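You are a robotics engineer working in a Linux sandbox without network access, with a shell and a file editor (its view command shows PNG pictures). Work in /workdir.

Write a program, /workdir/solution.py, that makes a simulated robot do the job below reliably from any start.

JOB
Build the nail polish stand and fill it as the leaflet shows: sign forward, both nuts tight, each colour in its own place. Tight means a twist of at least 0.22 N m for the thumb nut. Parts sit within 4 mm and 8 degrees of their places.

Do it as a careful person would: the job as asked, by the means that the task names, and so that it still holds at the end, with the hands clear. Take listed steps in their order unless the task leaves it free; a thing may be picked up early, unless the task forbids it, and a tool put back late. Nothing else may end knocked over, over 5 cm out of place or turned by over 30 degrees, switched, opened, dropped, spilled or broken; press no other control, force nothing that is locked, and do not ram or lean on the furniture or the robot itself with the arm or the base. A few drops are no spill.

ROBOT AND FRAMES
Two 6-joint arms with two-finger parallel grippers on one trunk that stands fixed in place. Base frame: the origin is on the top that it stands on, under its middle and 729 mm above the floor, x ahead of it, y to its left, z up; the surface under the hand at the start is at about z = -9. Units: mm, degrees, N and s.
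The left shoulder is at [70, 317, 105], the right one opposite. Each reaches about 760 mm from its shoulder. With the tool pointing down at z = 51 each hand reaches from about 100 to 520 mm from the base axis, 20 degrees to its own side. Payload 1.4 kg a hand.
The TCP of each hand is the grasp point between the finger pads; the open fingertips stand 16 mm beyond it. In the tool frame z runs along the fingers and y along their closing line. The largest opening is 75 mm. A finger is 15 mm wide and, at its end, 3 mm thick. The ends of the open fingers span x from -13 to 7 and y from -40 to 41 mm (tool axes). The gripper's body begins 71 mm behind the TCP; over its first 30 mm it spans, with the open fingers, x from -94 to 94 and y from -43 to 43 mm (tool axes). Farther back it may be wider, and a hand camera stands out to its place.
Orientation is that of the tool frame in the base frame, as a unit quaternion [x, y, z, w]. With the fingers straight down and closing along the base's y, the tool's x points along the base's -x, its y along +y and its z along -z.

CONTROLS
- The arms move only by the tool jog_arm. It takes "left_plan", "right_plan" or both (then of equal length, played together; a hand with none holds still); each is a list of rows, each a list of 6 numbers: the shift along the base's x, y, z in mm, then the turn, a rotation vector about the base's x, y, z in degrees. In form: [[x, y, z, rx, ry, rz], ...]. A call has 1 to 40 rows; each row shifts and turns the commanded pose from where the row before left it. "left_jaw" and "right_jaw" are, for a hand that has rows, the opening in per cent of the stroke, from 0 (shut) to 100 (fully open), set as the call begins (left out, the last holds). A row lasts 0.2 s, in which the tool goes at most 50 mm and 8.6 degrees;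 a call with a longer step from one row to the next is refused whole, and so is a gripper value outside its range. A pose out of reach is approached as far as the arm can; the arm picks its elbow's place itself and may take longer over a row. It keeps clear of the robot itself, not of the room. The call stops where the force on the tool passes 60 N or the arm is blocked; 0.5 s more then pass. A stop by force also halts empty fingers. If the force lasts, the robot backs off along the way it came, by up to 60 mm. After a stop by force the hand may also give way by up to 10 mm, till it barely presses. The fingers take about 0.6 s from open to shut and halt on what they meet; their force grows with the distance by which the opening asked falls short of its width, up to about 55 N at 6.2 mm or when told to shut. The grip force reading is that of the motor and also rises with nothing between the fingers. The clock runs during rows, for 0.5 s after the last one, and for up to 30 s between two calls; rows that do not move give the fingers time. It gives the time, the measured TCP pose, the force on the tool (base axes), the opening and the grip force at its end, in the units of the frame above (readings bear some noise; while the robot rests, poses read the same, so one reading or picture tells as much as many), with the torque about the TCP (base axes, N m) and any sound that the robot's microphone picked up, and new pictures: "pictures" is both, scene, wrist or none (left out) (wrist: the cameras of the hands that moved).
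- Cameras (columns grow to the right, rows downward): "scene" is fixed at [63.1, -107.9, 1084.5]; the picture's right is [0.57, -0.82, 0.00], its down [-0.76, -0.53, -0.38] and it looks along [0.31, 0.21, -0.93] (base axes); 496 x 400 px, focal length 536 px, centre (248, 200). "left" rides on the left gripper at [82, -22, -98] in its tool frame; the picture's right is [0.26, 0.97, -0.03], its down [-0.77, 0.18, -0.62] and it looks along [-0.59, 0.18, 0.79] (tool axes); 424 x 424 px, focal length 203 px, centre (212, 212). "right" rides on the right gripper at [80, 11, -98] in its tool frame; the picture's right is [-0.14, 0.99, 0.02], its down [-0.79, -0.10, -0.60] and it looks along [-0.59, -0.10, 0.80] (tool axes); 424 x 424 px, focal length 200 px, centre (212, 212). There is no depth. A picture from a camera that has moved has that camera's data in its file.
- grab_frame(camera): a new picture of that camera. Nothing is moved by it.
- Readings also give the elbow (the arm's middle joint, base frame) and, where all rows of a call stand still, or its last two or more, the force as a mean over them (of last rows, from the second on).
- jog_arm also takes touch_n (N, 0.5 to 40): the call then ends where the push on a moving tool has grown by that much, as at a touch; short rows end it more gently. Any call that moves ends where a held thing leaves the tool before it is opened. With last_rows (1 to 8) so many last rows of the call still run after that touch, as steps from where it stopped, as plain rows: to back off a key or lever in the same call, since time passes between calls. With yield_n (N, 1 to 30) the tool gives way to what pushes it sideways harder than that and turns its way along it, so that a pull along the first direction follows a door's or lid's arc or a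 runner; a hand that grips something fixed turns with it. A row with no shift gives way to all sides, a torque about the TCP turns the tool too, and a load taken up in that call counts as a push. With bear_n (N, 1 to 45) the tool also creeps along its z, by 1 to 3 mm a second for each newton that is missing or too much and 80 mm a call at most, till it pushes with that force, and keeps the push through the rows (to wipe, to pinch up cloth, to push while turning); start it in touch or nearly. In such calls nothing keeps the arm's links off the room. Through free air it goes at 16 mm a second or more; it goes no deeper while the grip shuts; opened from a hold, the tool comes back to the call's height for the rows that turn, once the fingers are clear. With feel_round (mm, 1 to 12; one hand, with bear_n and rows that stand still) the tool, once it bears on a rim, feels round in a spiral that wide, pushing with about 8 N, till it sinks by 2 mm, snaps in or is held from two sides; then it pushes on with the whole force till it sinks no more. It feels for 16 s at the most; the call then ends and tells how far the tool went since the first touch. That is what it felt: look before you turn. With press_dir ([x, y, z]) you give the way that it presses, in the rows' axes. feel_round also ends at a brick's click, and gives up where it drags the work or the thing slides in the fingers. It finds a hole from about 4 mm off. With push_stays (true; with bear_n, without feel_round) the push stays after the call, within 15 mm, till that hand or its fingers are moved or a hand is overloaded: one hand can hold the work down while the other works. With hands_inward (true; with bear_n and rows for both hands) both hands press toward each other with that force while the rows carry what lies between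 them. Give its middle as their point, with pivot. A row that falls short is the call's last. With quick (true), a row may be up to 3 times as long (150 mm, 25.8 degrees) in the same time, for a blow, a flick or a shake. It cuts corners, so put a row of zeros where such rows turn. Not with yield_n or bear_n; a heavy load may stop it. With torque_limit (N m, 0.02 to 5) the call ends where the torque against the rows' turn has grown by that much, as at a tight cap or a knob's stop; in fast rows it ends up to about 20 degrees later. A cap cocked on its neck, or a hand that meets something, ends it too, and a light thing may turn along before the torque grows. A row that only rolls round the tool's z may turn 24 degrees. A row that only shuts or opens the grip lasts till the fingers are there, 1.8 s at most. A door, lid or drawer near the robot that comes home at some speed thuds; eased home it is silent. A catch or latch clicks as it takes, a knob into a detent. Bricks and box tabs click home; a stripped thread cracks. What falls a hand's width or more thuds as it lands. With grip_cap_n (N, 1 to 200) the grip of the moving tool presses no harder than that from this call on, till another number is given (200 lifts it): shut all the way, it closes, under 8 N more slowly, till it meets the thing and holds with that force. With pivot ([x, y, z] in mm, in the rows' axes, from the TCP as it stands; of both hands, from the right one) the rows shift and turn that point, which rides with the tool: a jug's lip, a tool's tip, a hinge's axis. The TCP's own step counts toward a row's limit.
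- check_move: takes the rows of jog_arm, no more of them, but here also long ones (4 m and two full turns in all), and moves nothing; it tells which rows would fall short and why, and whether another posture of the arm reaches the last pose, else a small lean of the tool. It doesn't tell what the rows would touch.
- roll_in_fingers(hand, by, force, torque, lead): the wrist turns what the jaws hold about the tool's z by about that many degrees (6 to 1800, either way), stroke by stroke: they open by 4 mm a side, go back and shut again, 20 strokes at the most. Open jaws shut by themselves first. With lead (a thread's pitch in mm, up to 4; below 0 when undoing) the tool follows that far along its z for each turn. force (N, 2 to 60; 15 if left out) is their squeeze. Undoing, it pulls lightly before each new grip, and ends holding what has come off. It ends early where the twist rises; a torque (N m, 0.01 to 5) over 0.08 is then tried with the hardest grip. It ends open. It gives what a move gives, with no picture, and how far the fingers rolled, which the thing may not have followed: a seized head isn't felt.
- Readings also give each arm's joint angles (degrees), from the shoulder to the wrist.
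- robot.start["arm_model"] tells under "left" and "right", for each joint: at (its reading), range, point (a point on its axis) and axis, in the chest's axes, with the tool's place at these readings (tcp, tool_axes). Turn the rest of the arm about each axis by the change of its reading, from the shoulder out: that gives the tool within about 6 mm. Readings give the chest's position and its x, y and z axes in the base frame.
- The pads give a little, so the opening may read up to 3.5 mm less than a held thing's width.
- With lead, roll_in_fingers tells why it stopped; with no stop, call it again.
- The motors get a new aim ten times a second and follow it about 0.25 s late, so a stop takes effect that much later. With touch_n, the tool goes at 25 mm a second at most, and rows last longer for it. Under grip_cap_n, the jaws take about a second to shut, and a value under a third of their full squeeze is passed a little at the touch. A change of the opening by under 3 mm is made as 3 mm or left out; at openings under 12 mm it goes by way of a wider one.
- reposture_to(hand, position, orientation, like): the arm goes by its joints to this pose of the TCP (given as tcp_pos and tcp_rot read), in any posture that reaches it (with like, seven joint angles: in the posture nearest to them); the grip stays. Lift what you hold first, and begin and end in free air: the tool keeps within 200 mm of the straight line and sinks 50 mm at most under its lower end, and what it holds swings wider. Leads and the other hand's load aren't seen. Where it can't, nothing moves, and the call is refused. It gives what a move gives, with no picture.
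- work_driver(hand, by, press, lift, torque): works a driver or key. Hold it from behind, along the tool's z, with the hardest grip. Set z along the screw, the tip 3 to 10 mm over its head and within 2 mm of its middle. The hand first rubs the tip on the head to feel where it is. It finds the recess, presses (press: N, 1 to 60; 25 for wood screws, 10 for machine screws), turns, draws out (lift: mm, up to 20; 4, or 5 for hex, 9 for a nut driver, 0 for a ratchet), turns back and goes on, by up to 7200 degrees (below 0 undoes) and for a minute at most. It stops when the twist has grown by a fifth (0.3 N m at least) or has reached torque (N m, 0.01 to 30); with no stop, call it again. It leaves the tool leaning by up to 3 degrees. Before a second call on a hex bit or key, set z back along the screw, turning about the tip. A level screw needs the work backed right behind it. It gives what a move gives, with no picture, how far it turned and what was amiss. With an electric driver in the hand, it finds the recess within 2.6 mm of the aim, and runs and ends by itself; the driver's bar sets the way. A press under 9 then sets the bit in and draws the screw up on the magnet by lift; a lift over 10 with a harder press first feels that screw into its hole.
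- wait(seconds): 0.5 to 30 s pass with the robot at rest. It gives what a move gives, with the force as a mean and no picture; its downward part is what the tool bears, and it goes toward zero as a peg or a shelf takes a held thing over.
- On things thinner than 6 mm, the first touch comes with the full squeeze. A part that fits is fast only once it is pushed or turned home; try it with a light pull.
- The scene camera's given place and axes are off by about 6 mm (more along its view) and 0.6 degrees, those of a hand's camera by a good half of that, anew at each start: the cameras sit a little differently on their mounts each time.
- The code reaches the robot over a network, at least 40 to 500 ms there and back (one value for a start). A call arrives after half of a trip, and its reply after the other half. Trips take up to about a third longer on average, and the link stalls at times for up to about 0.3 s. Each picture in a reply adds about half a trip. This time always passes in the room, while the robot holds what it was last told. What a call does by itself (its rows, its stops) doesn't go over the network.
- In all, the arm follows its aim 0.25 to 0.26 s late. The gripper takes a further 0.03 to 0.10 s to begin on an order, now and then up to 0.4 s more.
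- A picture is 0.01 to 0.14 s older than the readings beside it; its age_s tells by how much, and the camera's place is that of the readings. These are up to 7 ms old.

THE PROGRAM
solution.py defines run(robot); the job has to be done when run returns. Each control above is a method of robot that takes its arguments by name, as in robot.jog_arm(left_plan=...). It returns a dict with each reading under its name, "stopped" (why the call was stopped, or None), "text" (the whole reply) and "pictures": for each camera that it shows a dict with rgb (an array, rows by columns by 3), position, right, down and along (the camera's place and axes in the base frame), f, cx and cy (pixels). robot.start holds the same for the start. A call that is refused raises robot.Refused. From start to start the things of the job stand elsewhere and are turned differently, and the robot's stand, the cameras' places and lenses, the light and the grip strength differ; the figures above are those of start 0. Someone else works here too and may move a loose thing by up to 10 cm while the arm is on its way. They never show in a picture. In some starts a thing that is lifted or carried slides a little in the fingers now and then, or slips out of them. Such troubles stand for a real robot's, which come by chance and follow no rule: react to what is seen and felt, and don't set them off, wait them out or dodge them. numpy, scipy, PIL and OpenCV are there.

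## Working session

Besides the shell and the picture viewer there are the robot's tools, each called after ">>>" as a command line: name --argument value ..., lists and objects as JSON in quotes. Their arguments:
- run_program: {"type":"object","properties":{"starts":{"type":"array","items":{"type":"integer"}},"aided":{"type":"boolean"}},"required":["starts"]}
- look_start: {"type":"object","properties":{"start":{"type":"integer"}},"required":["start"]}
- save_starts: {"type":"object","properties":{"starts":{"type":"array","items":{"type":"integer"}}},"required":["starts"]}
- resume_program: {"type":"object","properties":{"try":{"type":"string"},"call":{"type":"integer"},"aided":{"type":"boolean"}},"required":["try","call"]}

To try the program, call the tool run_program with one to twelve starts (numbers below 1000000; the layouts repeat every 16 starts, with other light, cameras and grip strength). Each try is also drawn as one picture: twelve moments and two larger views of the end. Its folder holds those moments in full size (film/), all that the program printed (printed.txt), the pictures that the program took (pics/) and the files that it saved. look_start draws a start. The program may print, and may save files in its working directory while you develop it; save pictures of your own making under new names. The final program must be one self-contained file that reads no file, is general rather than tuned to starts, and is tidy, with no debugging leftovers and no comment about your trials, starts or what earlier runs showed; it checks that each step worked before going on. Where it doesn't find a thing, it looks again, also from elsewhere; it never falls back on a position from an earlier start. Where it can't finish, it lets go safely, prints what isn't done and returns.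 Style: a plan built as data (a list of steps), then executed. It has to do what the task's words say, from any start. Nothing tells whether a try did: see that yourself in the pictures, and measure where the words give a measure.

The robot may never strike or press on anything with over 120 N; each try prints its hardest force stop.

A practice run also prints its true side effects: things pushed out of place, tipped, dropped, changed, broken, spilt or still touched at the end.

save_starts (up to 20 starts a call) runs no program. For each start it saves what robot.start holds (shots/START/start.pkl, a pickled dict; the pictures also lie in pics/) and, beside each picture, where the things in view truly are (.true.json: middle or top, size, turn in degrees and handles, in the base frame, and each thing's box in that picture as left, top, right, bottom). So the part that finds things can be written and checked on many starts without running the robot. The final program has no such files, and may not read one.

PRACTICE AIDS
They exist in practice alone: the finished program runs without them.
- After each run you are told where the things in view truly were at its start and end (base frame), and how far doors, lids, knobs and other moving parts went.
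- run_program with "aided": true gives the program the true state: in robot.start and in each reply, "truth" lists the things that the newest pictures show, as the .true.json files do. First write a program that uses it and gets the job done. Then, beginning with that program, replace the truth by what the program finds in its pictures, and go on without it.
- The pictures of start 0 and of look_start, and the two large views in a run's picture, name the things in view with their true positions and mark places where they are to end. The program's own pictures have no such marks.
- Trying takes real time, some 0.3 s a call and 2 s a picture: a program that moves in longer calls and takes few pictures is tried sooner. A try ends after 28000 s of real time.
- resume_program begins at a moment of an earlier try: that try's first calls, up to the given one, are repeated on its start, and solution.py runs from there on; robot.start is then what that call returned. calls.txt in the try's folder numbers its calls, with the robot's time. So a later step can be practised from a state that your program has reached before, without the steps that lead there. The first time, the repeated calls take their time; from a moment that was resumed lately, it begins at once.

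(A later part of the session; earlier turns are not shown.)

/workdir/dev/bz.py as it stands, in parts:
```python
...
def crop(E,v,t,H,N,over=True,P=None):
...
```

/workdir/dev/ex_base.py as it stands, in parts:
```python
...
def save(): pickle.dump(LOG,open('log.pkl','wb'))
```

View /tmp/a.png

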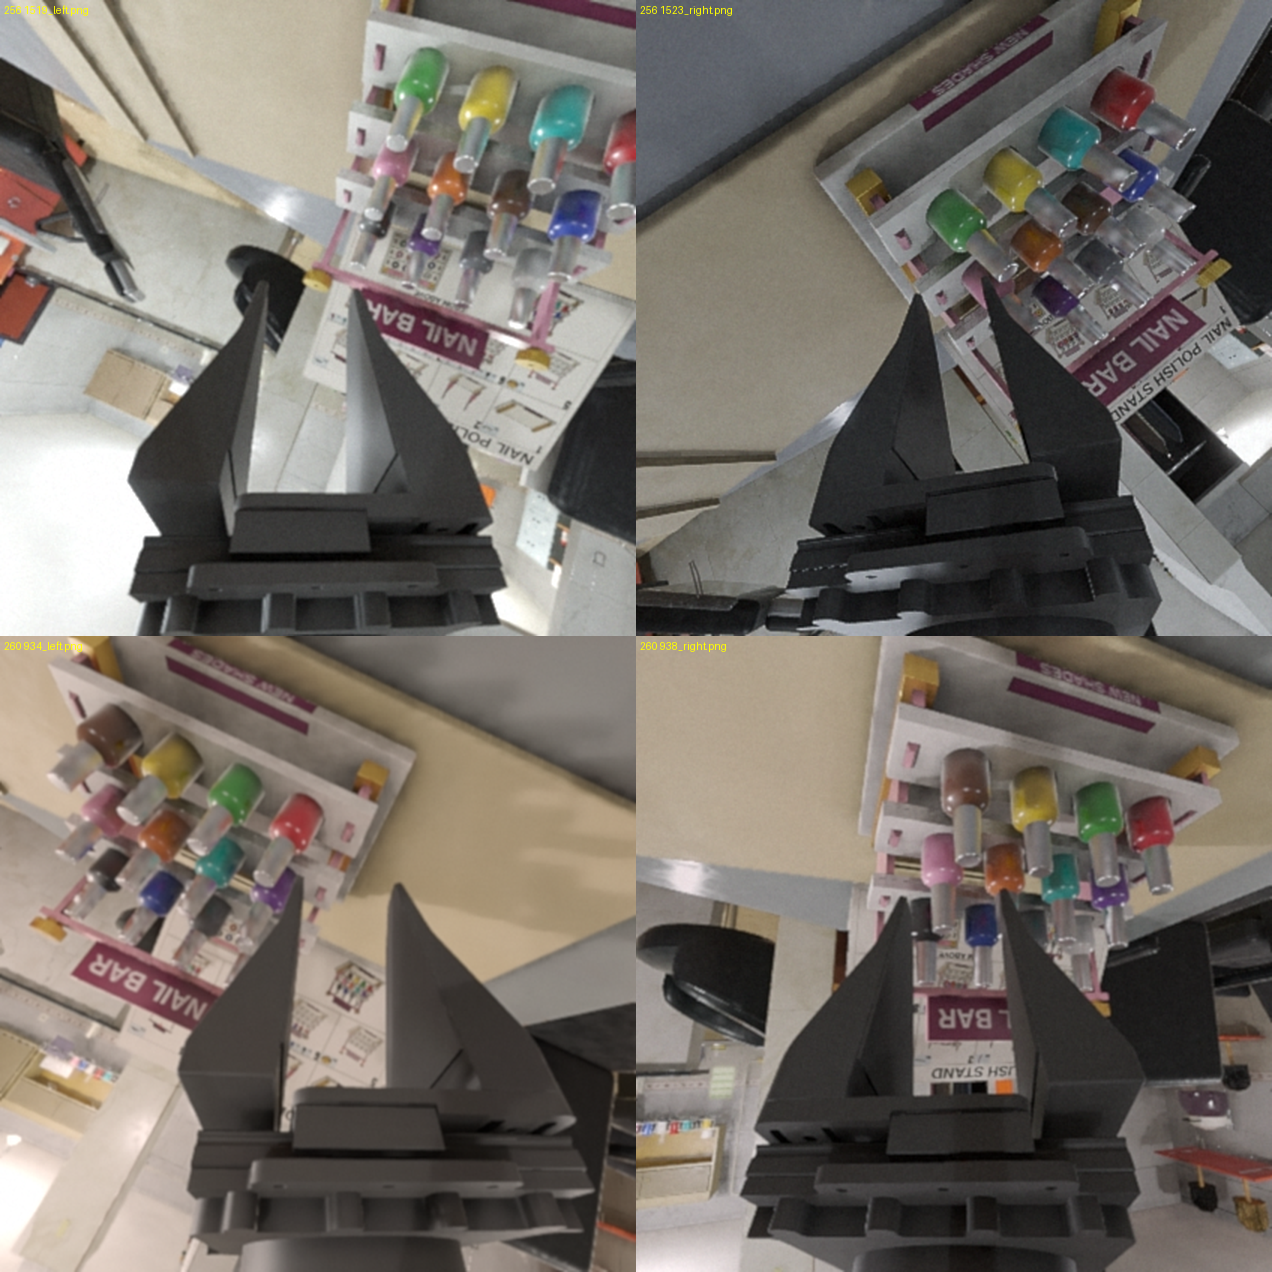

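```bash
cd /workdir && cat runs/043_start268/printed.txt; head -60 runs/043_start268/calls.txt | cut -c1-150; ls runs/043_start268/pics | grep png | sort -n | head -50 | tr '\n' ' '; grep -n "def read_leaflet" -A40 solution.py | head -90
```

```text
A nut is tight at 0.44 N m.
A nut is tight at 0.46 N m.
The stand is built and filled.
1 0.1 s check_move
2 2.4 s jog_arm
3 2.6 s check_move
4 6.1 s jog_arm
5 6.5 s check_move
6 9.0 s jog_arm
7 9.3 s check_move
8 12.8 s jog_arm
9 13.2 s check_move
10 18.5 s jog_arm
11 18.9 s check_move
12 21.8 s jog_arm
13 22.3 s check_move
14 26.2 s jog_arm
15 26.6 s check_move
16 29.9 s jog_arm
17 30.3 s check_move
18 33.4 s jog_arm
19 33.8 s check_move
20 36.9 s jog_arm
21 37.2 s check_move
22 42.0 s jog_arm
23 42.3 s check_move
24 45.4 s jog_arm
25 45.8 s check_move
26 50.1 s jog_arm
27 79.0 s check_move
28 82.3 s jog_arm
29 84.3 s jog_arm
30 84.5 s check_move
31 87.2 s jog_arm
32 89.3 s jog_arm
33 91.0 s jog_arm
34 92.1 s jog_arm
35 92.3 s check_move
36 94.4 s jog_arm
37 96.1 s jog_arm
38 97.0 s jog_arm
39 97.6 s check_move
40 102.1 s jog_arm
41 102.8 s check_move
42 107.1 s jog_arm
43 108.0 s jog_arm
44 110.5 s jog_arm
45 113.2 s jog_arm
46 114.0 s check_move
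47 118.1 s jog_arm
48 119.6 s jog_arm
49 120.7 s jog_arm
50 121.0 s check_move
51 124.1 s jog_arm
52 125.0 s check_move
53 129.1 s jog_arm
54 129.5 s check_move
55 133.4 s jog_arm
56 135.4 s jog_arm
57 135.6 s check_move
58 138.5 s jog_arm
59 140.4 s jog_arm
60 141.7 s jog_arm
000_left.png 000_right.png 000_scene.png 004_left.png 004_right.png 007_left.png 007_right.png 009_left.png 009_right.png 012_left.png 012_right.png 015_left.png 015_right.png 017_left.png 017_right.png 020_left.png 020_right.png 022_left.png 022_right.png 025_left.png 025_right.png 027_left.png 027_right.png 030_left.png 030_right.png 032_left.png 032_right.png 036_right.png 040_right.png 049_right.png 055_left.png 055_right.png 057_left.png 057_right.png 058_left.png 058_right.png 061_left.png 061_right.png 066_left.png 066_right.png 071_left.png 074_left.png 081_left.png 088_left.png 088_right.png 090_left.png 090_right.png 091_left.png 091_right.png 093_left.png 2317:    def read_leaflet(self):
2318-        """Read which colour belongs in which pocket."""
2319-        leaflet, readings = self.scene.bench @ LEAFLET_POSE, []
2320-        for _ in range(3):
2321-            points = apply(leaflet, np.vstack([PRINTED_RINGS, PRINTED_NUTS]) - EX)
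2322-            for shot in self.look_at(points, reach=(110, 260), facing=-leaflet[:3, 0]):
2323-                if seen := printed_tones(shot, leaflet):
2324-                    readings.append(seen[0])
2325-                    leaflet = seen[1]
2326-            if len(readings) > 1:
2327-                names, misfit, lead = name_colours(np.median(readings, 0), IN_PRINT)
2328-                if misfit < 0.6 and lead > 0.015 and sum(name_colours(seen, IN_PRINT)[0] == names for seen in readings) > 1:
2329-                    self.colours = dict(zip(POCKETS, names))
2330-                    return
2331-        raise Failed("the leaflet's colours are not clear")
2332-
2333-    def watch(self, arm, points, tools):
2334-        """Bring the other hand's camera to where it sees these points while this hand goes through some poses."""
2335-        solids = [solid for T in tools for solid in arm.solids(arm.calibration.readings_for(T))] + arm.solids()
2336-        for _ in range(3):
2337-            view = arm.other.viewpoint(points, solids, [(tools[0] @ arm.calibration.mount)[:3, 3]], 30)
2338-            if view is None:
2339-                break
2340-            with contextlib.suppress(NoWay):
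2341-                return view is arm.other.q or arm.other.travel(view)
2342-        arm.other.go_home()
2343-
2344-    # ---- moving parts
2345-
2346-    def plan_hops(self, things, seat):
2347-        """The part among these that is best brought to a seat, and the hops that bring it there."""
2348-        choices = []
2349-        for thing in things:
2350-            room = self.arms[0].room([thing])
2351-            start = InHand(self.arms[SIDES.index(thing.holder)]) if thing.holder else Station(thing, thing.T, room, TILTS_TO_TAKE)
2352-            end = Station(thing, self.scene.on_stand(*seat), room, TILTS_TO_FIT)
2353-            choices.append((thing, [best_hop(self.arms, start, end)], start, end))
2354-        best = min(choices, key=lambda choice: cost_of(choice[1]))[:2]
2355-        for thing, _, start, end in sorted(choices, key=lambda choice: choice[0].T[0, 3]):
2356-            if cost_of(best[1]) > 7.5 and len(best[1]) == 1:
2357-                stops = (stop_at(thing, T, end.room) for T in self.scene.free_places(thing, self.random))
```

```bash
cd /workdir && cat > dev/v43.py <<'E'
import sys,glob,os,re
from PIL import Image, ImageDraw
def num(f): return int(os.path.basename(f).split('_')[0])
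def allp(s): return sorted([f for f in glob.glob(f'runs/043_start{s}/pics/*.png') if 'scene' not in f],key=num)
def singles(s):
    fs=allp(s); from collections import Counter
    c=Counter(map(num,fs))
    return [f for f in fs if c[num(f)]==1]
ss=sys.argv[2:]
W=500
im=Image.new('RGB',(W*4,W*len(ss)))
for i,s in enumerate(ss):
    sg=singles(s)
    for j,f in enumerate(sg[:2]+sg[-2:]):
        a=Image.open(f).convert('RGB').rotate(180).resize((W,W),Image.LANCZOS)
        ImageDraw.Draw(a).text((4,4),f'{s} {os.path.basename(f)}',fill=(255,255,0))
        im.paste(a,(j*W,i*W))
im.save(sys.argv[1])
E
python dev/v43.py /tmp/a.png 268 261 265; grep -n "^PLAN" -A30 solution.py
```

```text
2726:PLAN = [
2727-    Step("find the parts", Worker.survey),
2728-    *[Step("fit the %s side" % side, Worker.place, ("side", seat)) for side, seat in zip(SIDES, SEATS["side"])],
2729-    Step("read the colours from the leaflet", Worker.read_leaflet),
2730-    *[Step("fit the %s shelf" % row, Worker.place, ("shelf", seat)) for row, seat in zip(ROWS, SEATS["shelf"])][::-1],
2731-    Step("fit the sign", Worker.place, ("sign", SEATS["sign"][0])),
2732-    Step("check that the sign faces forward", Worker.check_sign),
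2733-    *[step for side, seat in zip(SIDES, SEATS["nut"])
2734-      for step in (Step("put on the %s nut" % side, Worker.place, ("nut", seat)),
2735-                   Step("tighten the %s nut" % side, Worker.tighten, (seat,)))],
2736-    *[Step("fill pocket %d of the %s row" % (k % 4 + 1, ROWS[k // 4]), Worker.place, ("bottle", pocket))
2737-      for k, pocket in enumerate(POCKETS)],
2738-    Step("check the filled stand", Worker.inspect),
2739-]
2740-LAST_STEP = Step("take the hands clear", Worker.stand_clear)
2741-MOST_ATTEMPTS = 12
2742-FAILED_FITS = (np.linalg.LinAlgError, cv2.error, ValueError, LookupError)  # a fit that has too little to go on
2743-
2744-
2745-def attempt(robot, worker, step):
2746-    """Carry out a step; gives whether it worked."""
2747-    try:
2748-        if worker.failures:
2749-            worker.recover()
2750-        step.action(worker, *step.arguments)
2751-    except (Failed, robot.Refused, *FAILED_FITS) as trouble:
2752-        print("Trying to %s: %s." % (step.words, trouble))
2753-        worker.failures += 1
2754-        return False
2755-    worker.failures = 0
2756-    for arm in worker.arms:
```

View /tmp/a.png

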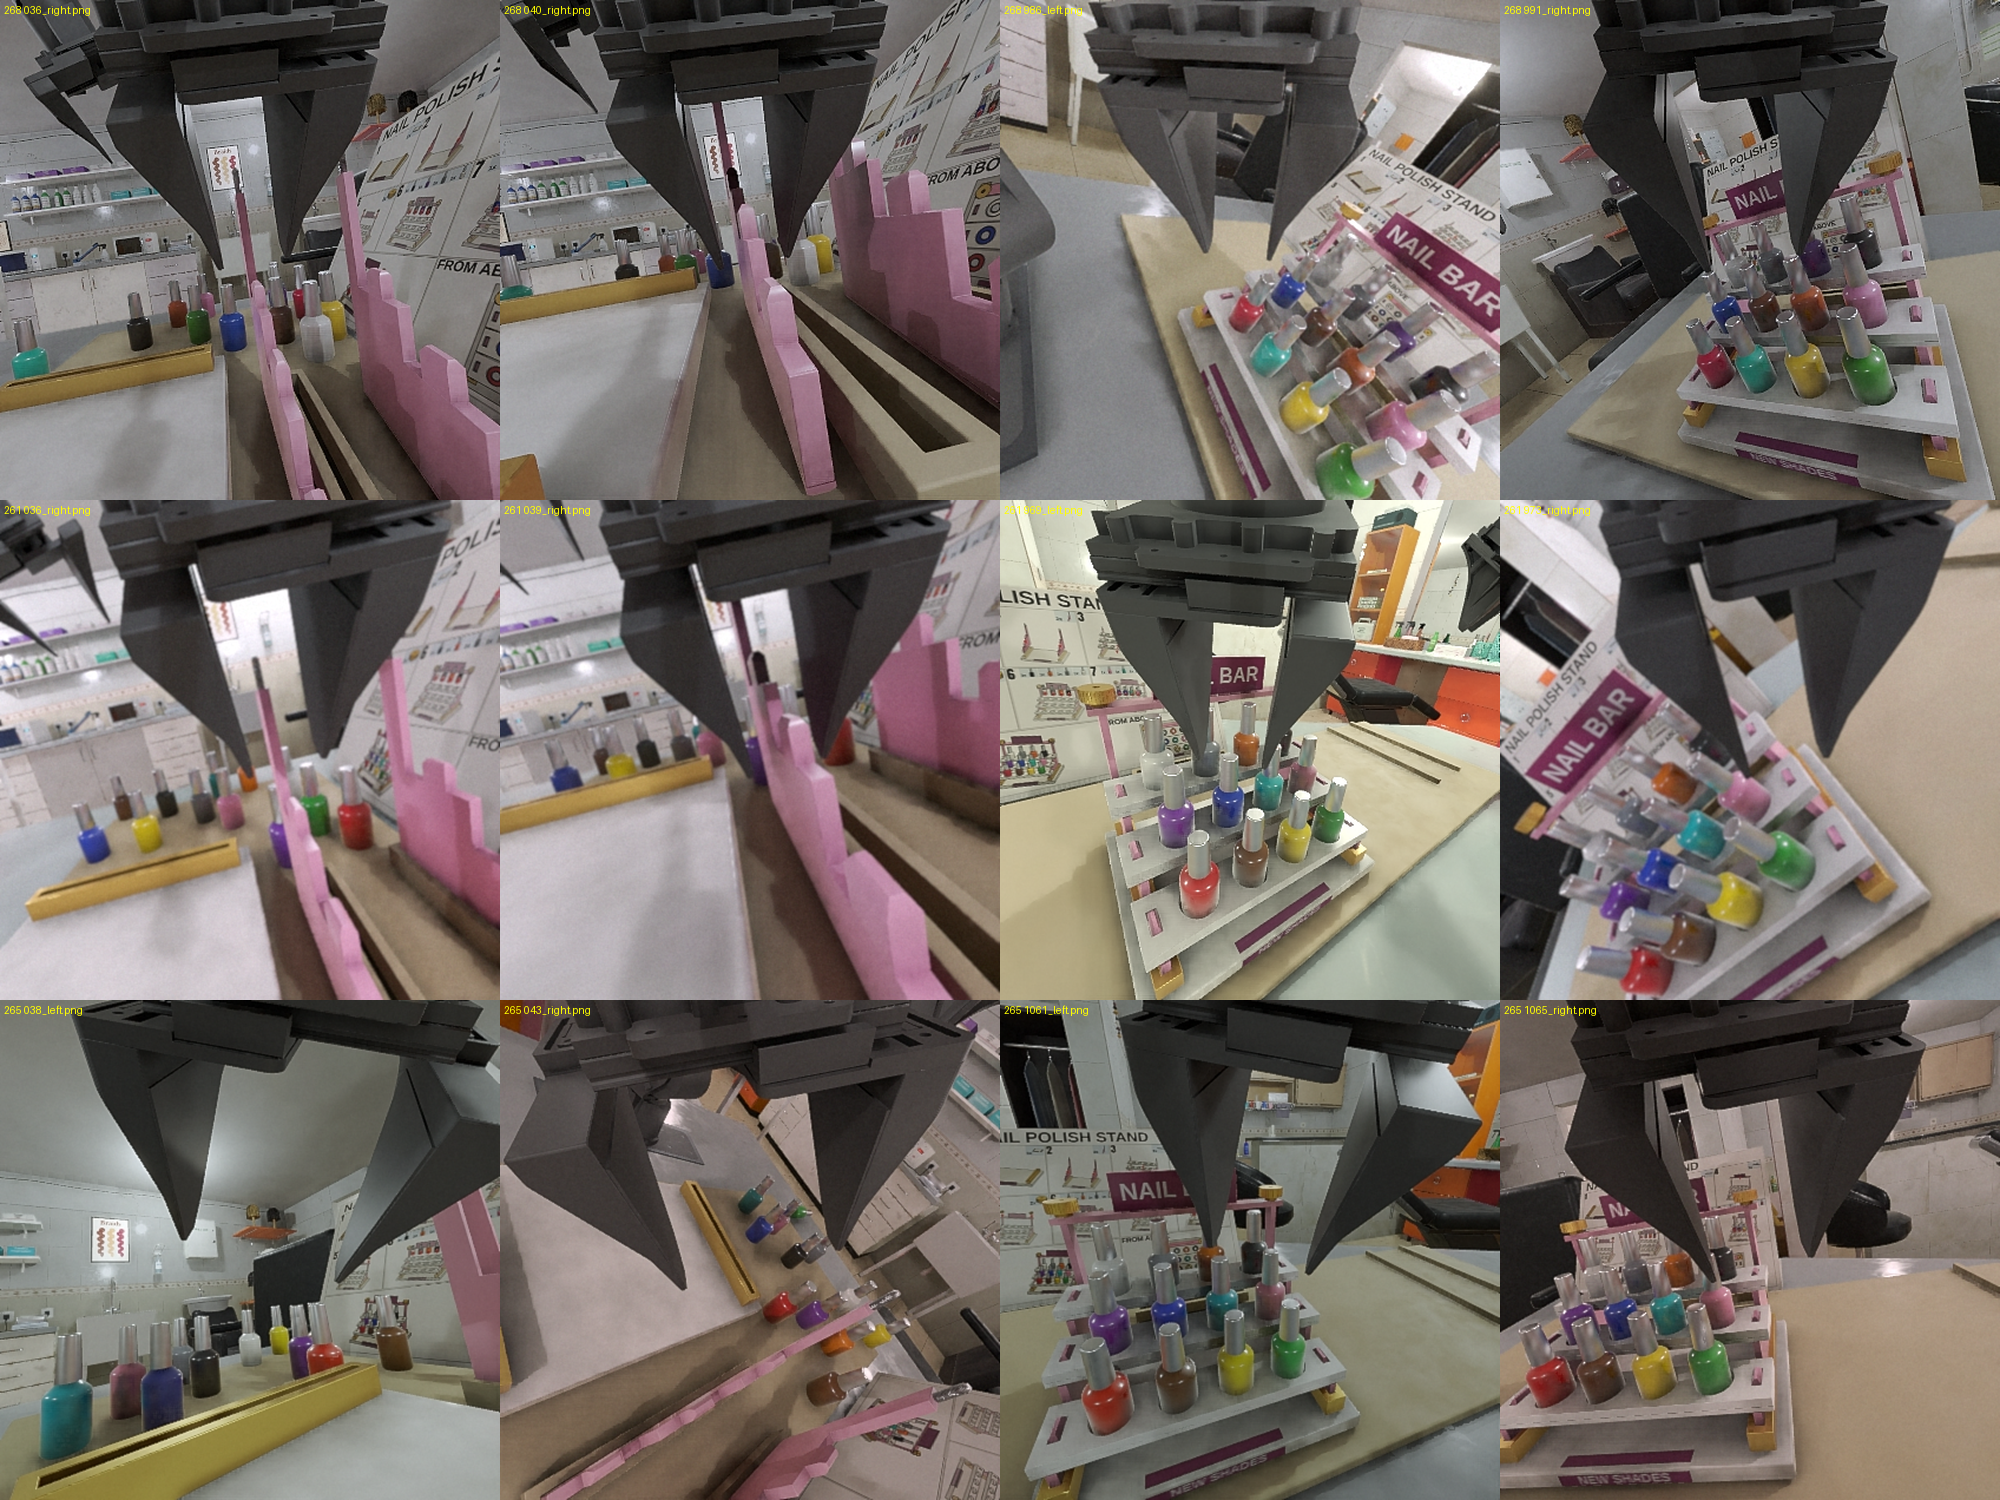

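```bash
cd /workdir && cat > dev/v44.py <<'E'
import sys,glob,os,json
import numpy as np, cv2
from PIL import Image, ImageDraw
def num(f): return int(os.path.basename(f).split('_')[0])
def allp(s): return sorted([f for f in glob.glob(f'runs/043_start{s}/pics/*.png') if 'scene' not in f],key=num)
def rings(f):
    a=cv2.imread(f); h=cv2.cvtColor(cv2.GaussianBlur(a,(0,0),0.8),cv2.COLOR_BGR2HSV)
    m=((h[...,1]>85)&(h[...,2]>35)).astype(np.uint8)
    cs,hi=cv2.findContours(m,cv2.RETR_CCOMP,cv2.CHAIN_APPROX_NONE)
    out=[]
    if hi is None: return out
    for c,k in zip(cs,hi[0]):
        if k[3]<0 and k[2]>=0:
            A=cv2.contourArea(c); B=cv2.contourArea(cs[k[2]])
            if 50<A<1500 and 0.08<B/A<0.6 and A/cv2.contourArea(cv2.convexHull(c))>0.88: out.append((c[:,0].mean(0),A))
    return out
ss=sys.argv[2:]
W=520
im=Image.new('RGB',(W*3,W*len(ss)))
for i,s in enumerate(ss):
    fs=allp(s)
    sc=[(len(r),sum(x[1] for x in r),f,r) for f in fs if num(f)<650 for r in [rings(f)]]
    n,_,f,r=max(sc,key=lambda t:t[:2])
    c=np.median([x[0] for x in r],0)
    a=Image.open(f).convert('RGB').crop((int(c[0]-100),int(c[1]-100),int(c[0]+100),int(c[1]+100))).rotate(180).resize((W,W),Image.LANCZOS)
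    ImageDraw.Draw(a).text((4,4),f'{s} {os.path.basename(f)}',fill=(255,255,0)); im.paste(a,(0,i*W))
    for j,f in enumerate(fs[-2:]):
        a=Image.open(f).convert('RGB').rotate(180).resize((W,W),Image.LANCZOS)
        ImageDraw.Draw(a).text((4,4),f'{s} {os.path.basename(f)}',fill=(255,255,0))
        im.paste(a,((j+1)*W,i*W))
im.save(sys.argv[1])
E
python dev/v44.py /tmp/a.png 255 257 258 & python dev/v44.py /tmp/b.png 259 262 268 & python dev/v44.py /tmp/c.png 269 270 260 & python dev/v44.py /tmp/d.png 256 261 265 & wait
```

```text
(no output)
```

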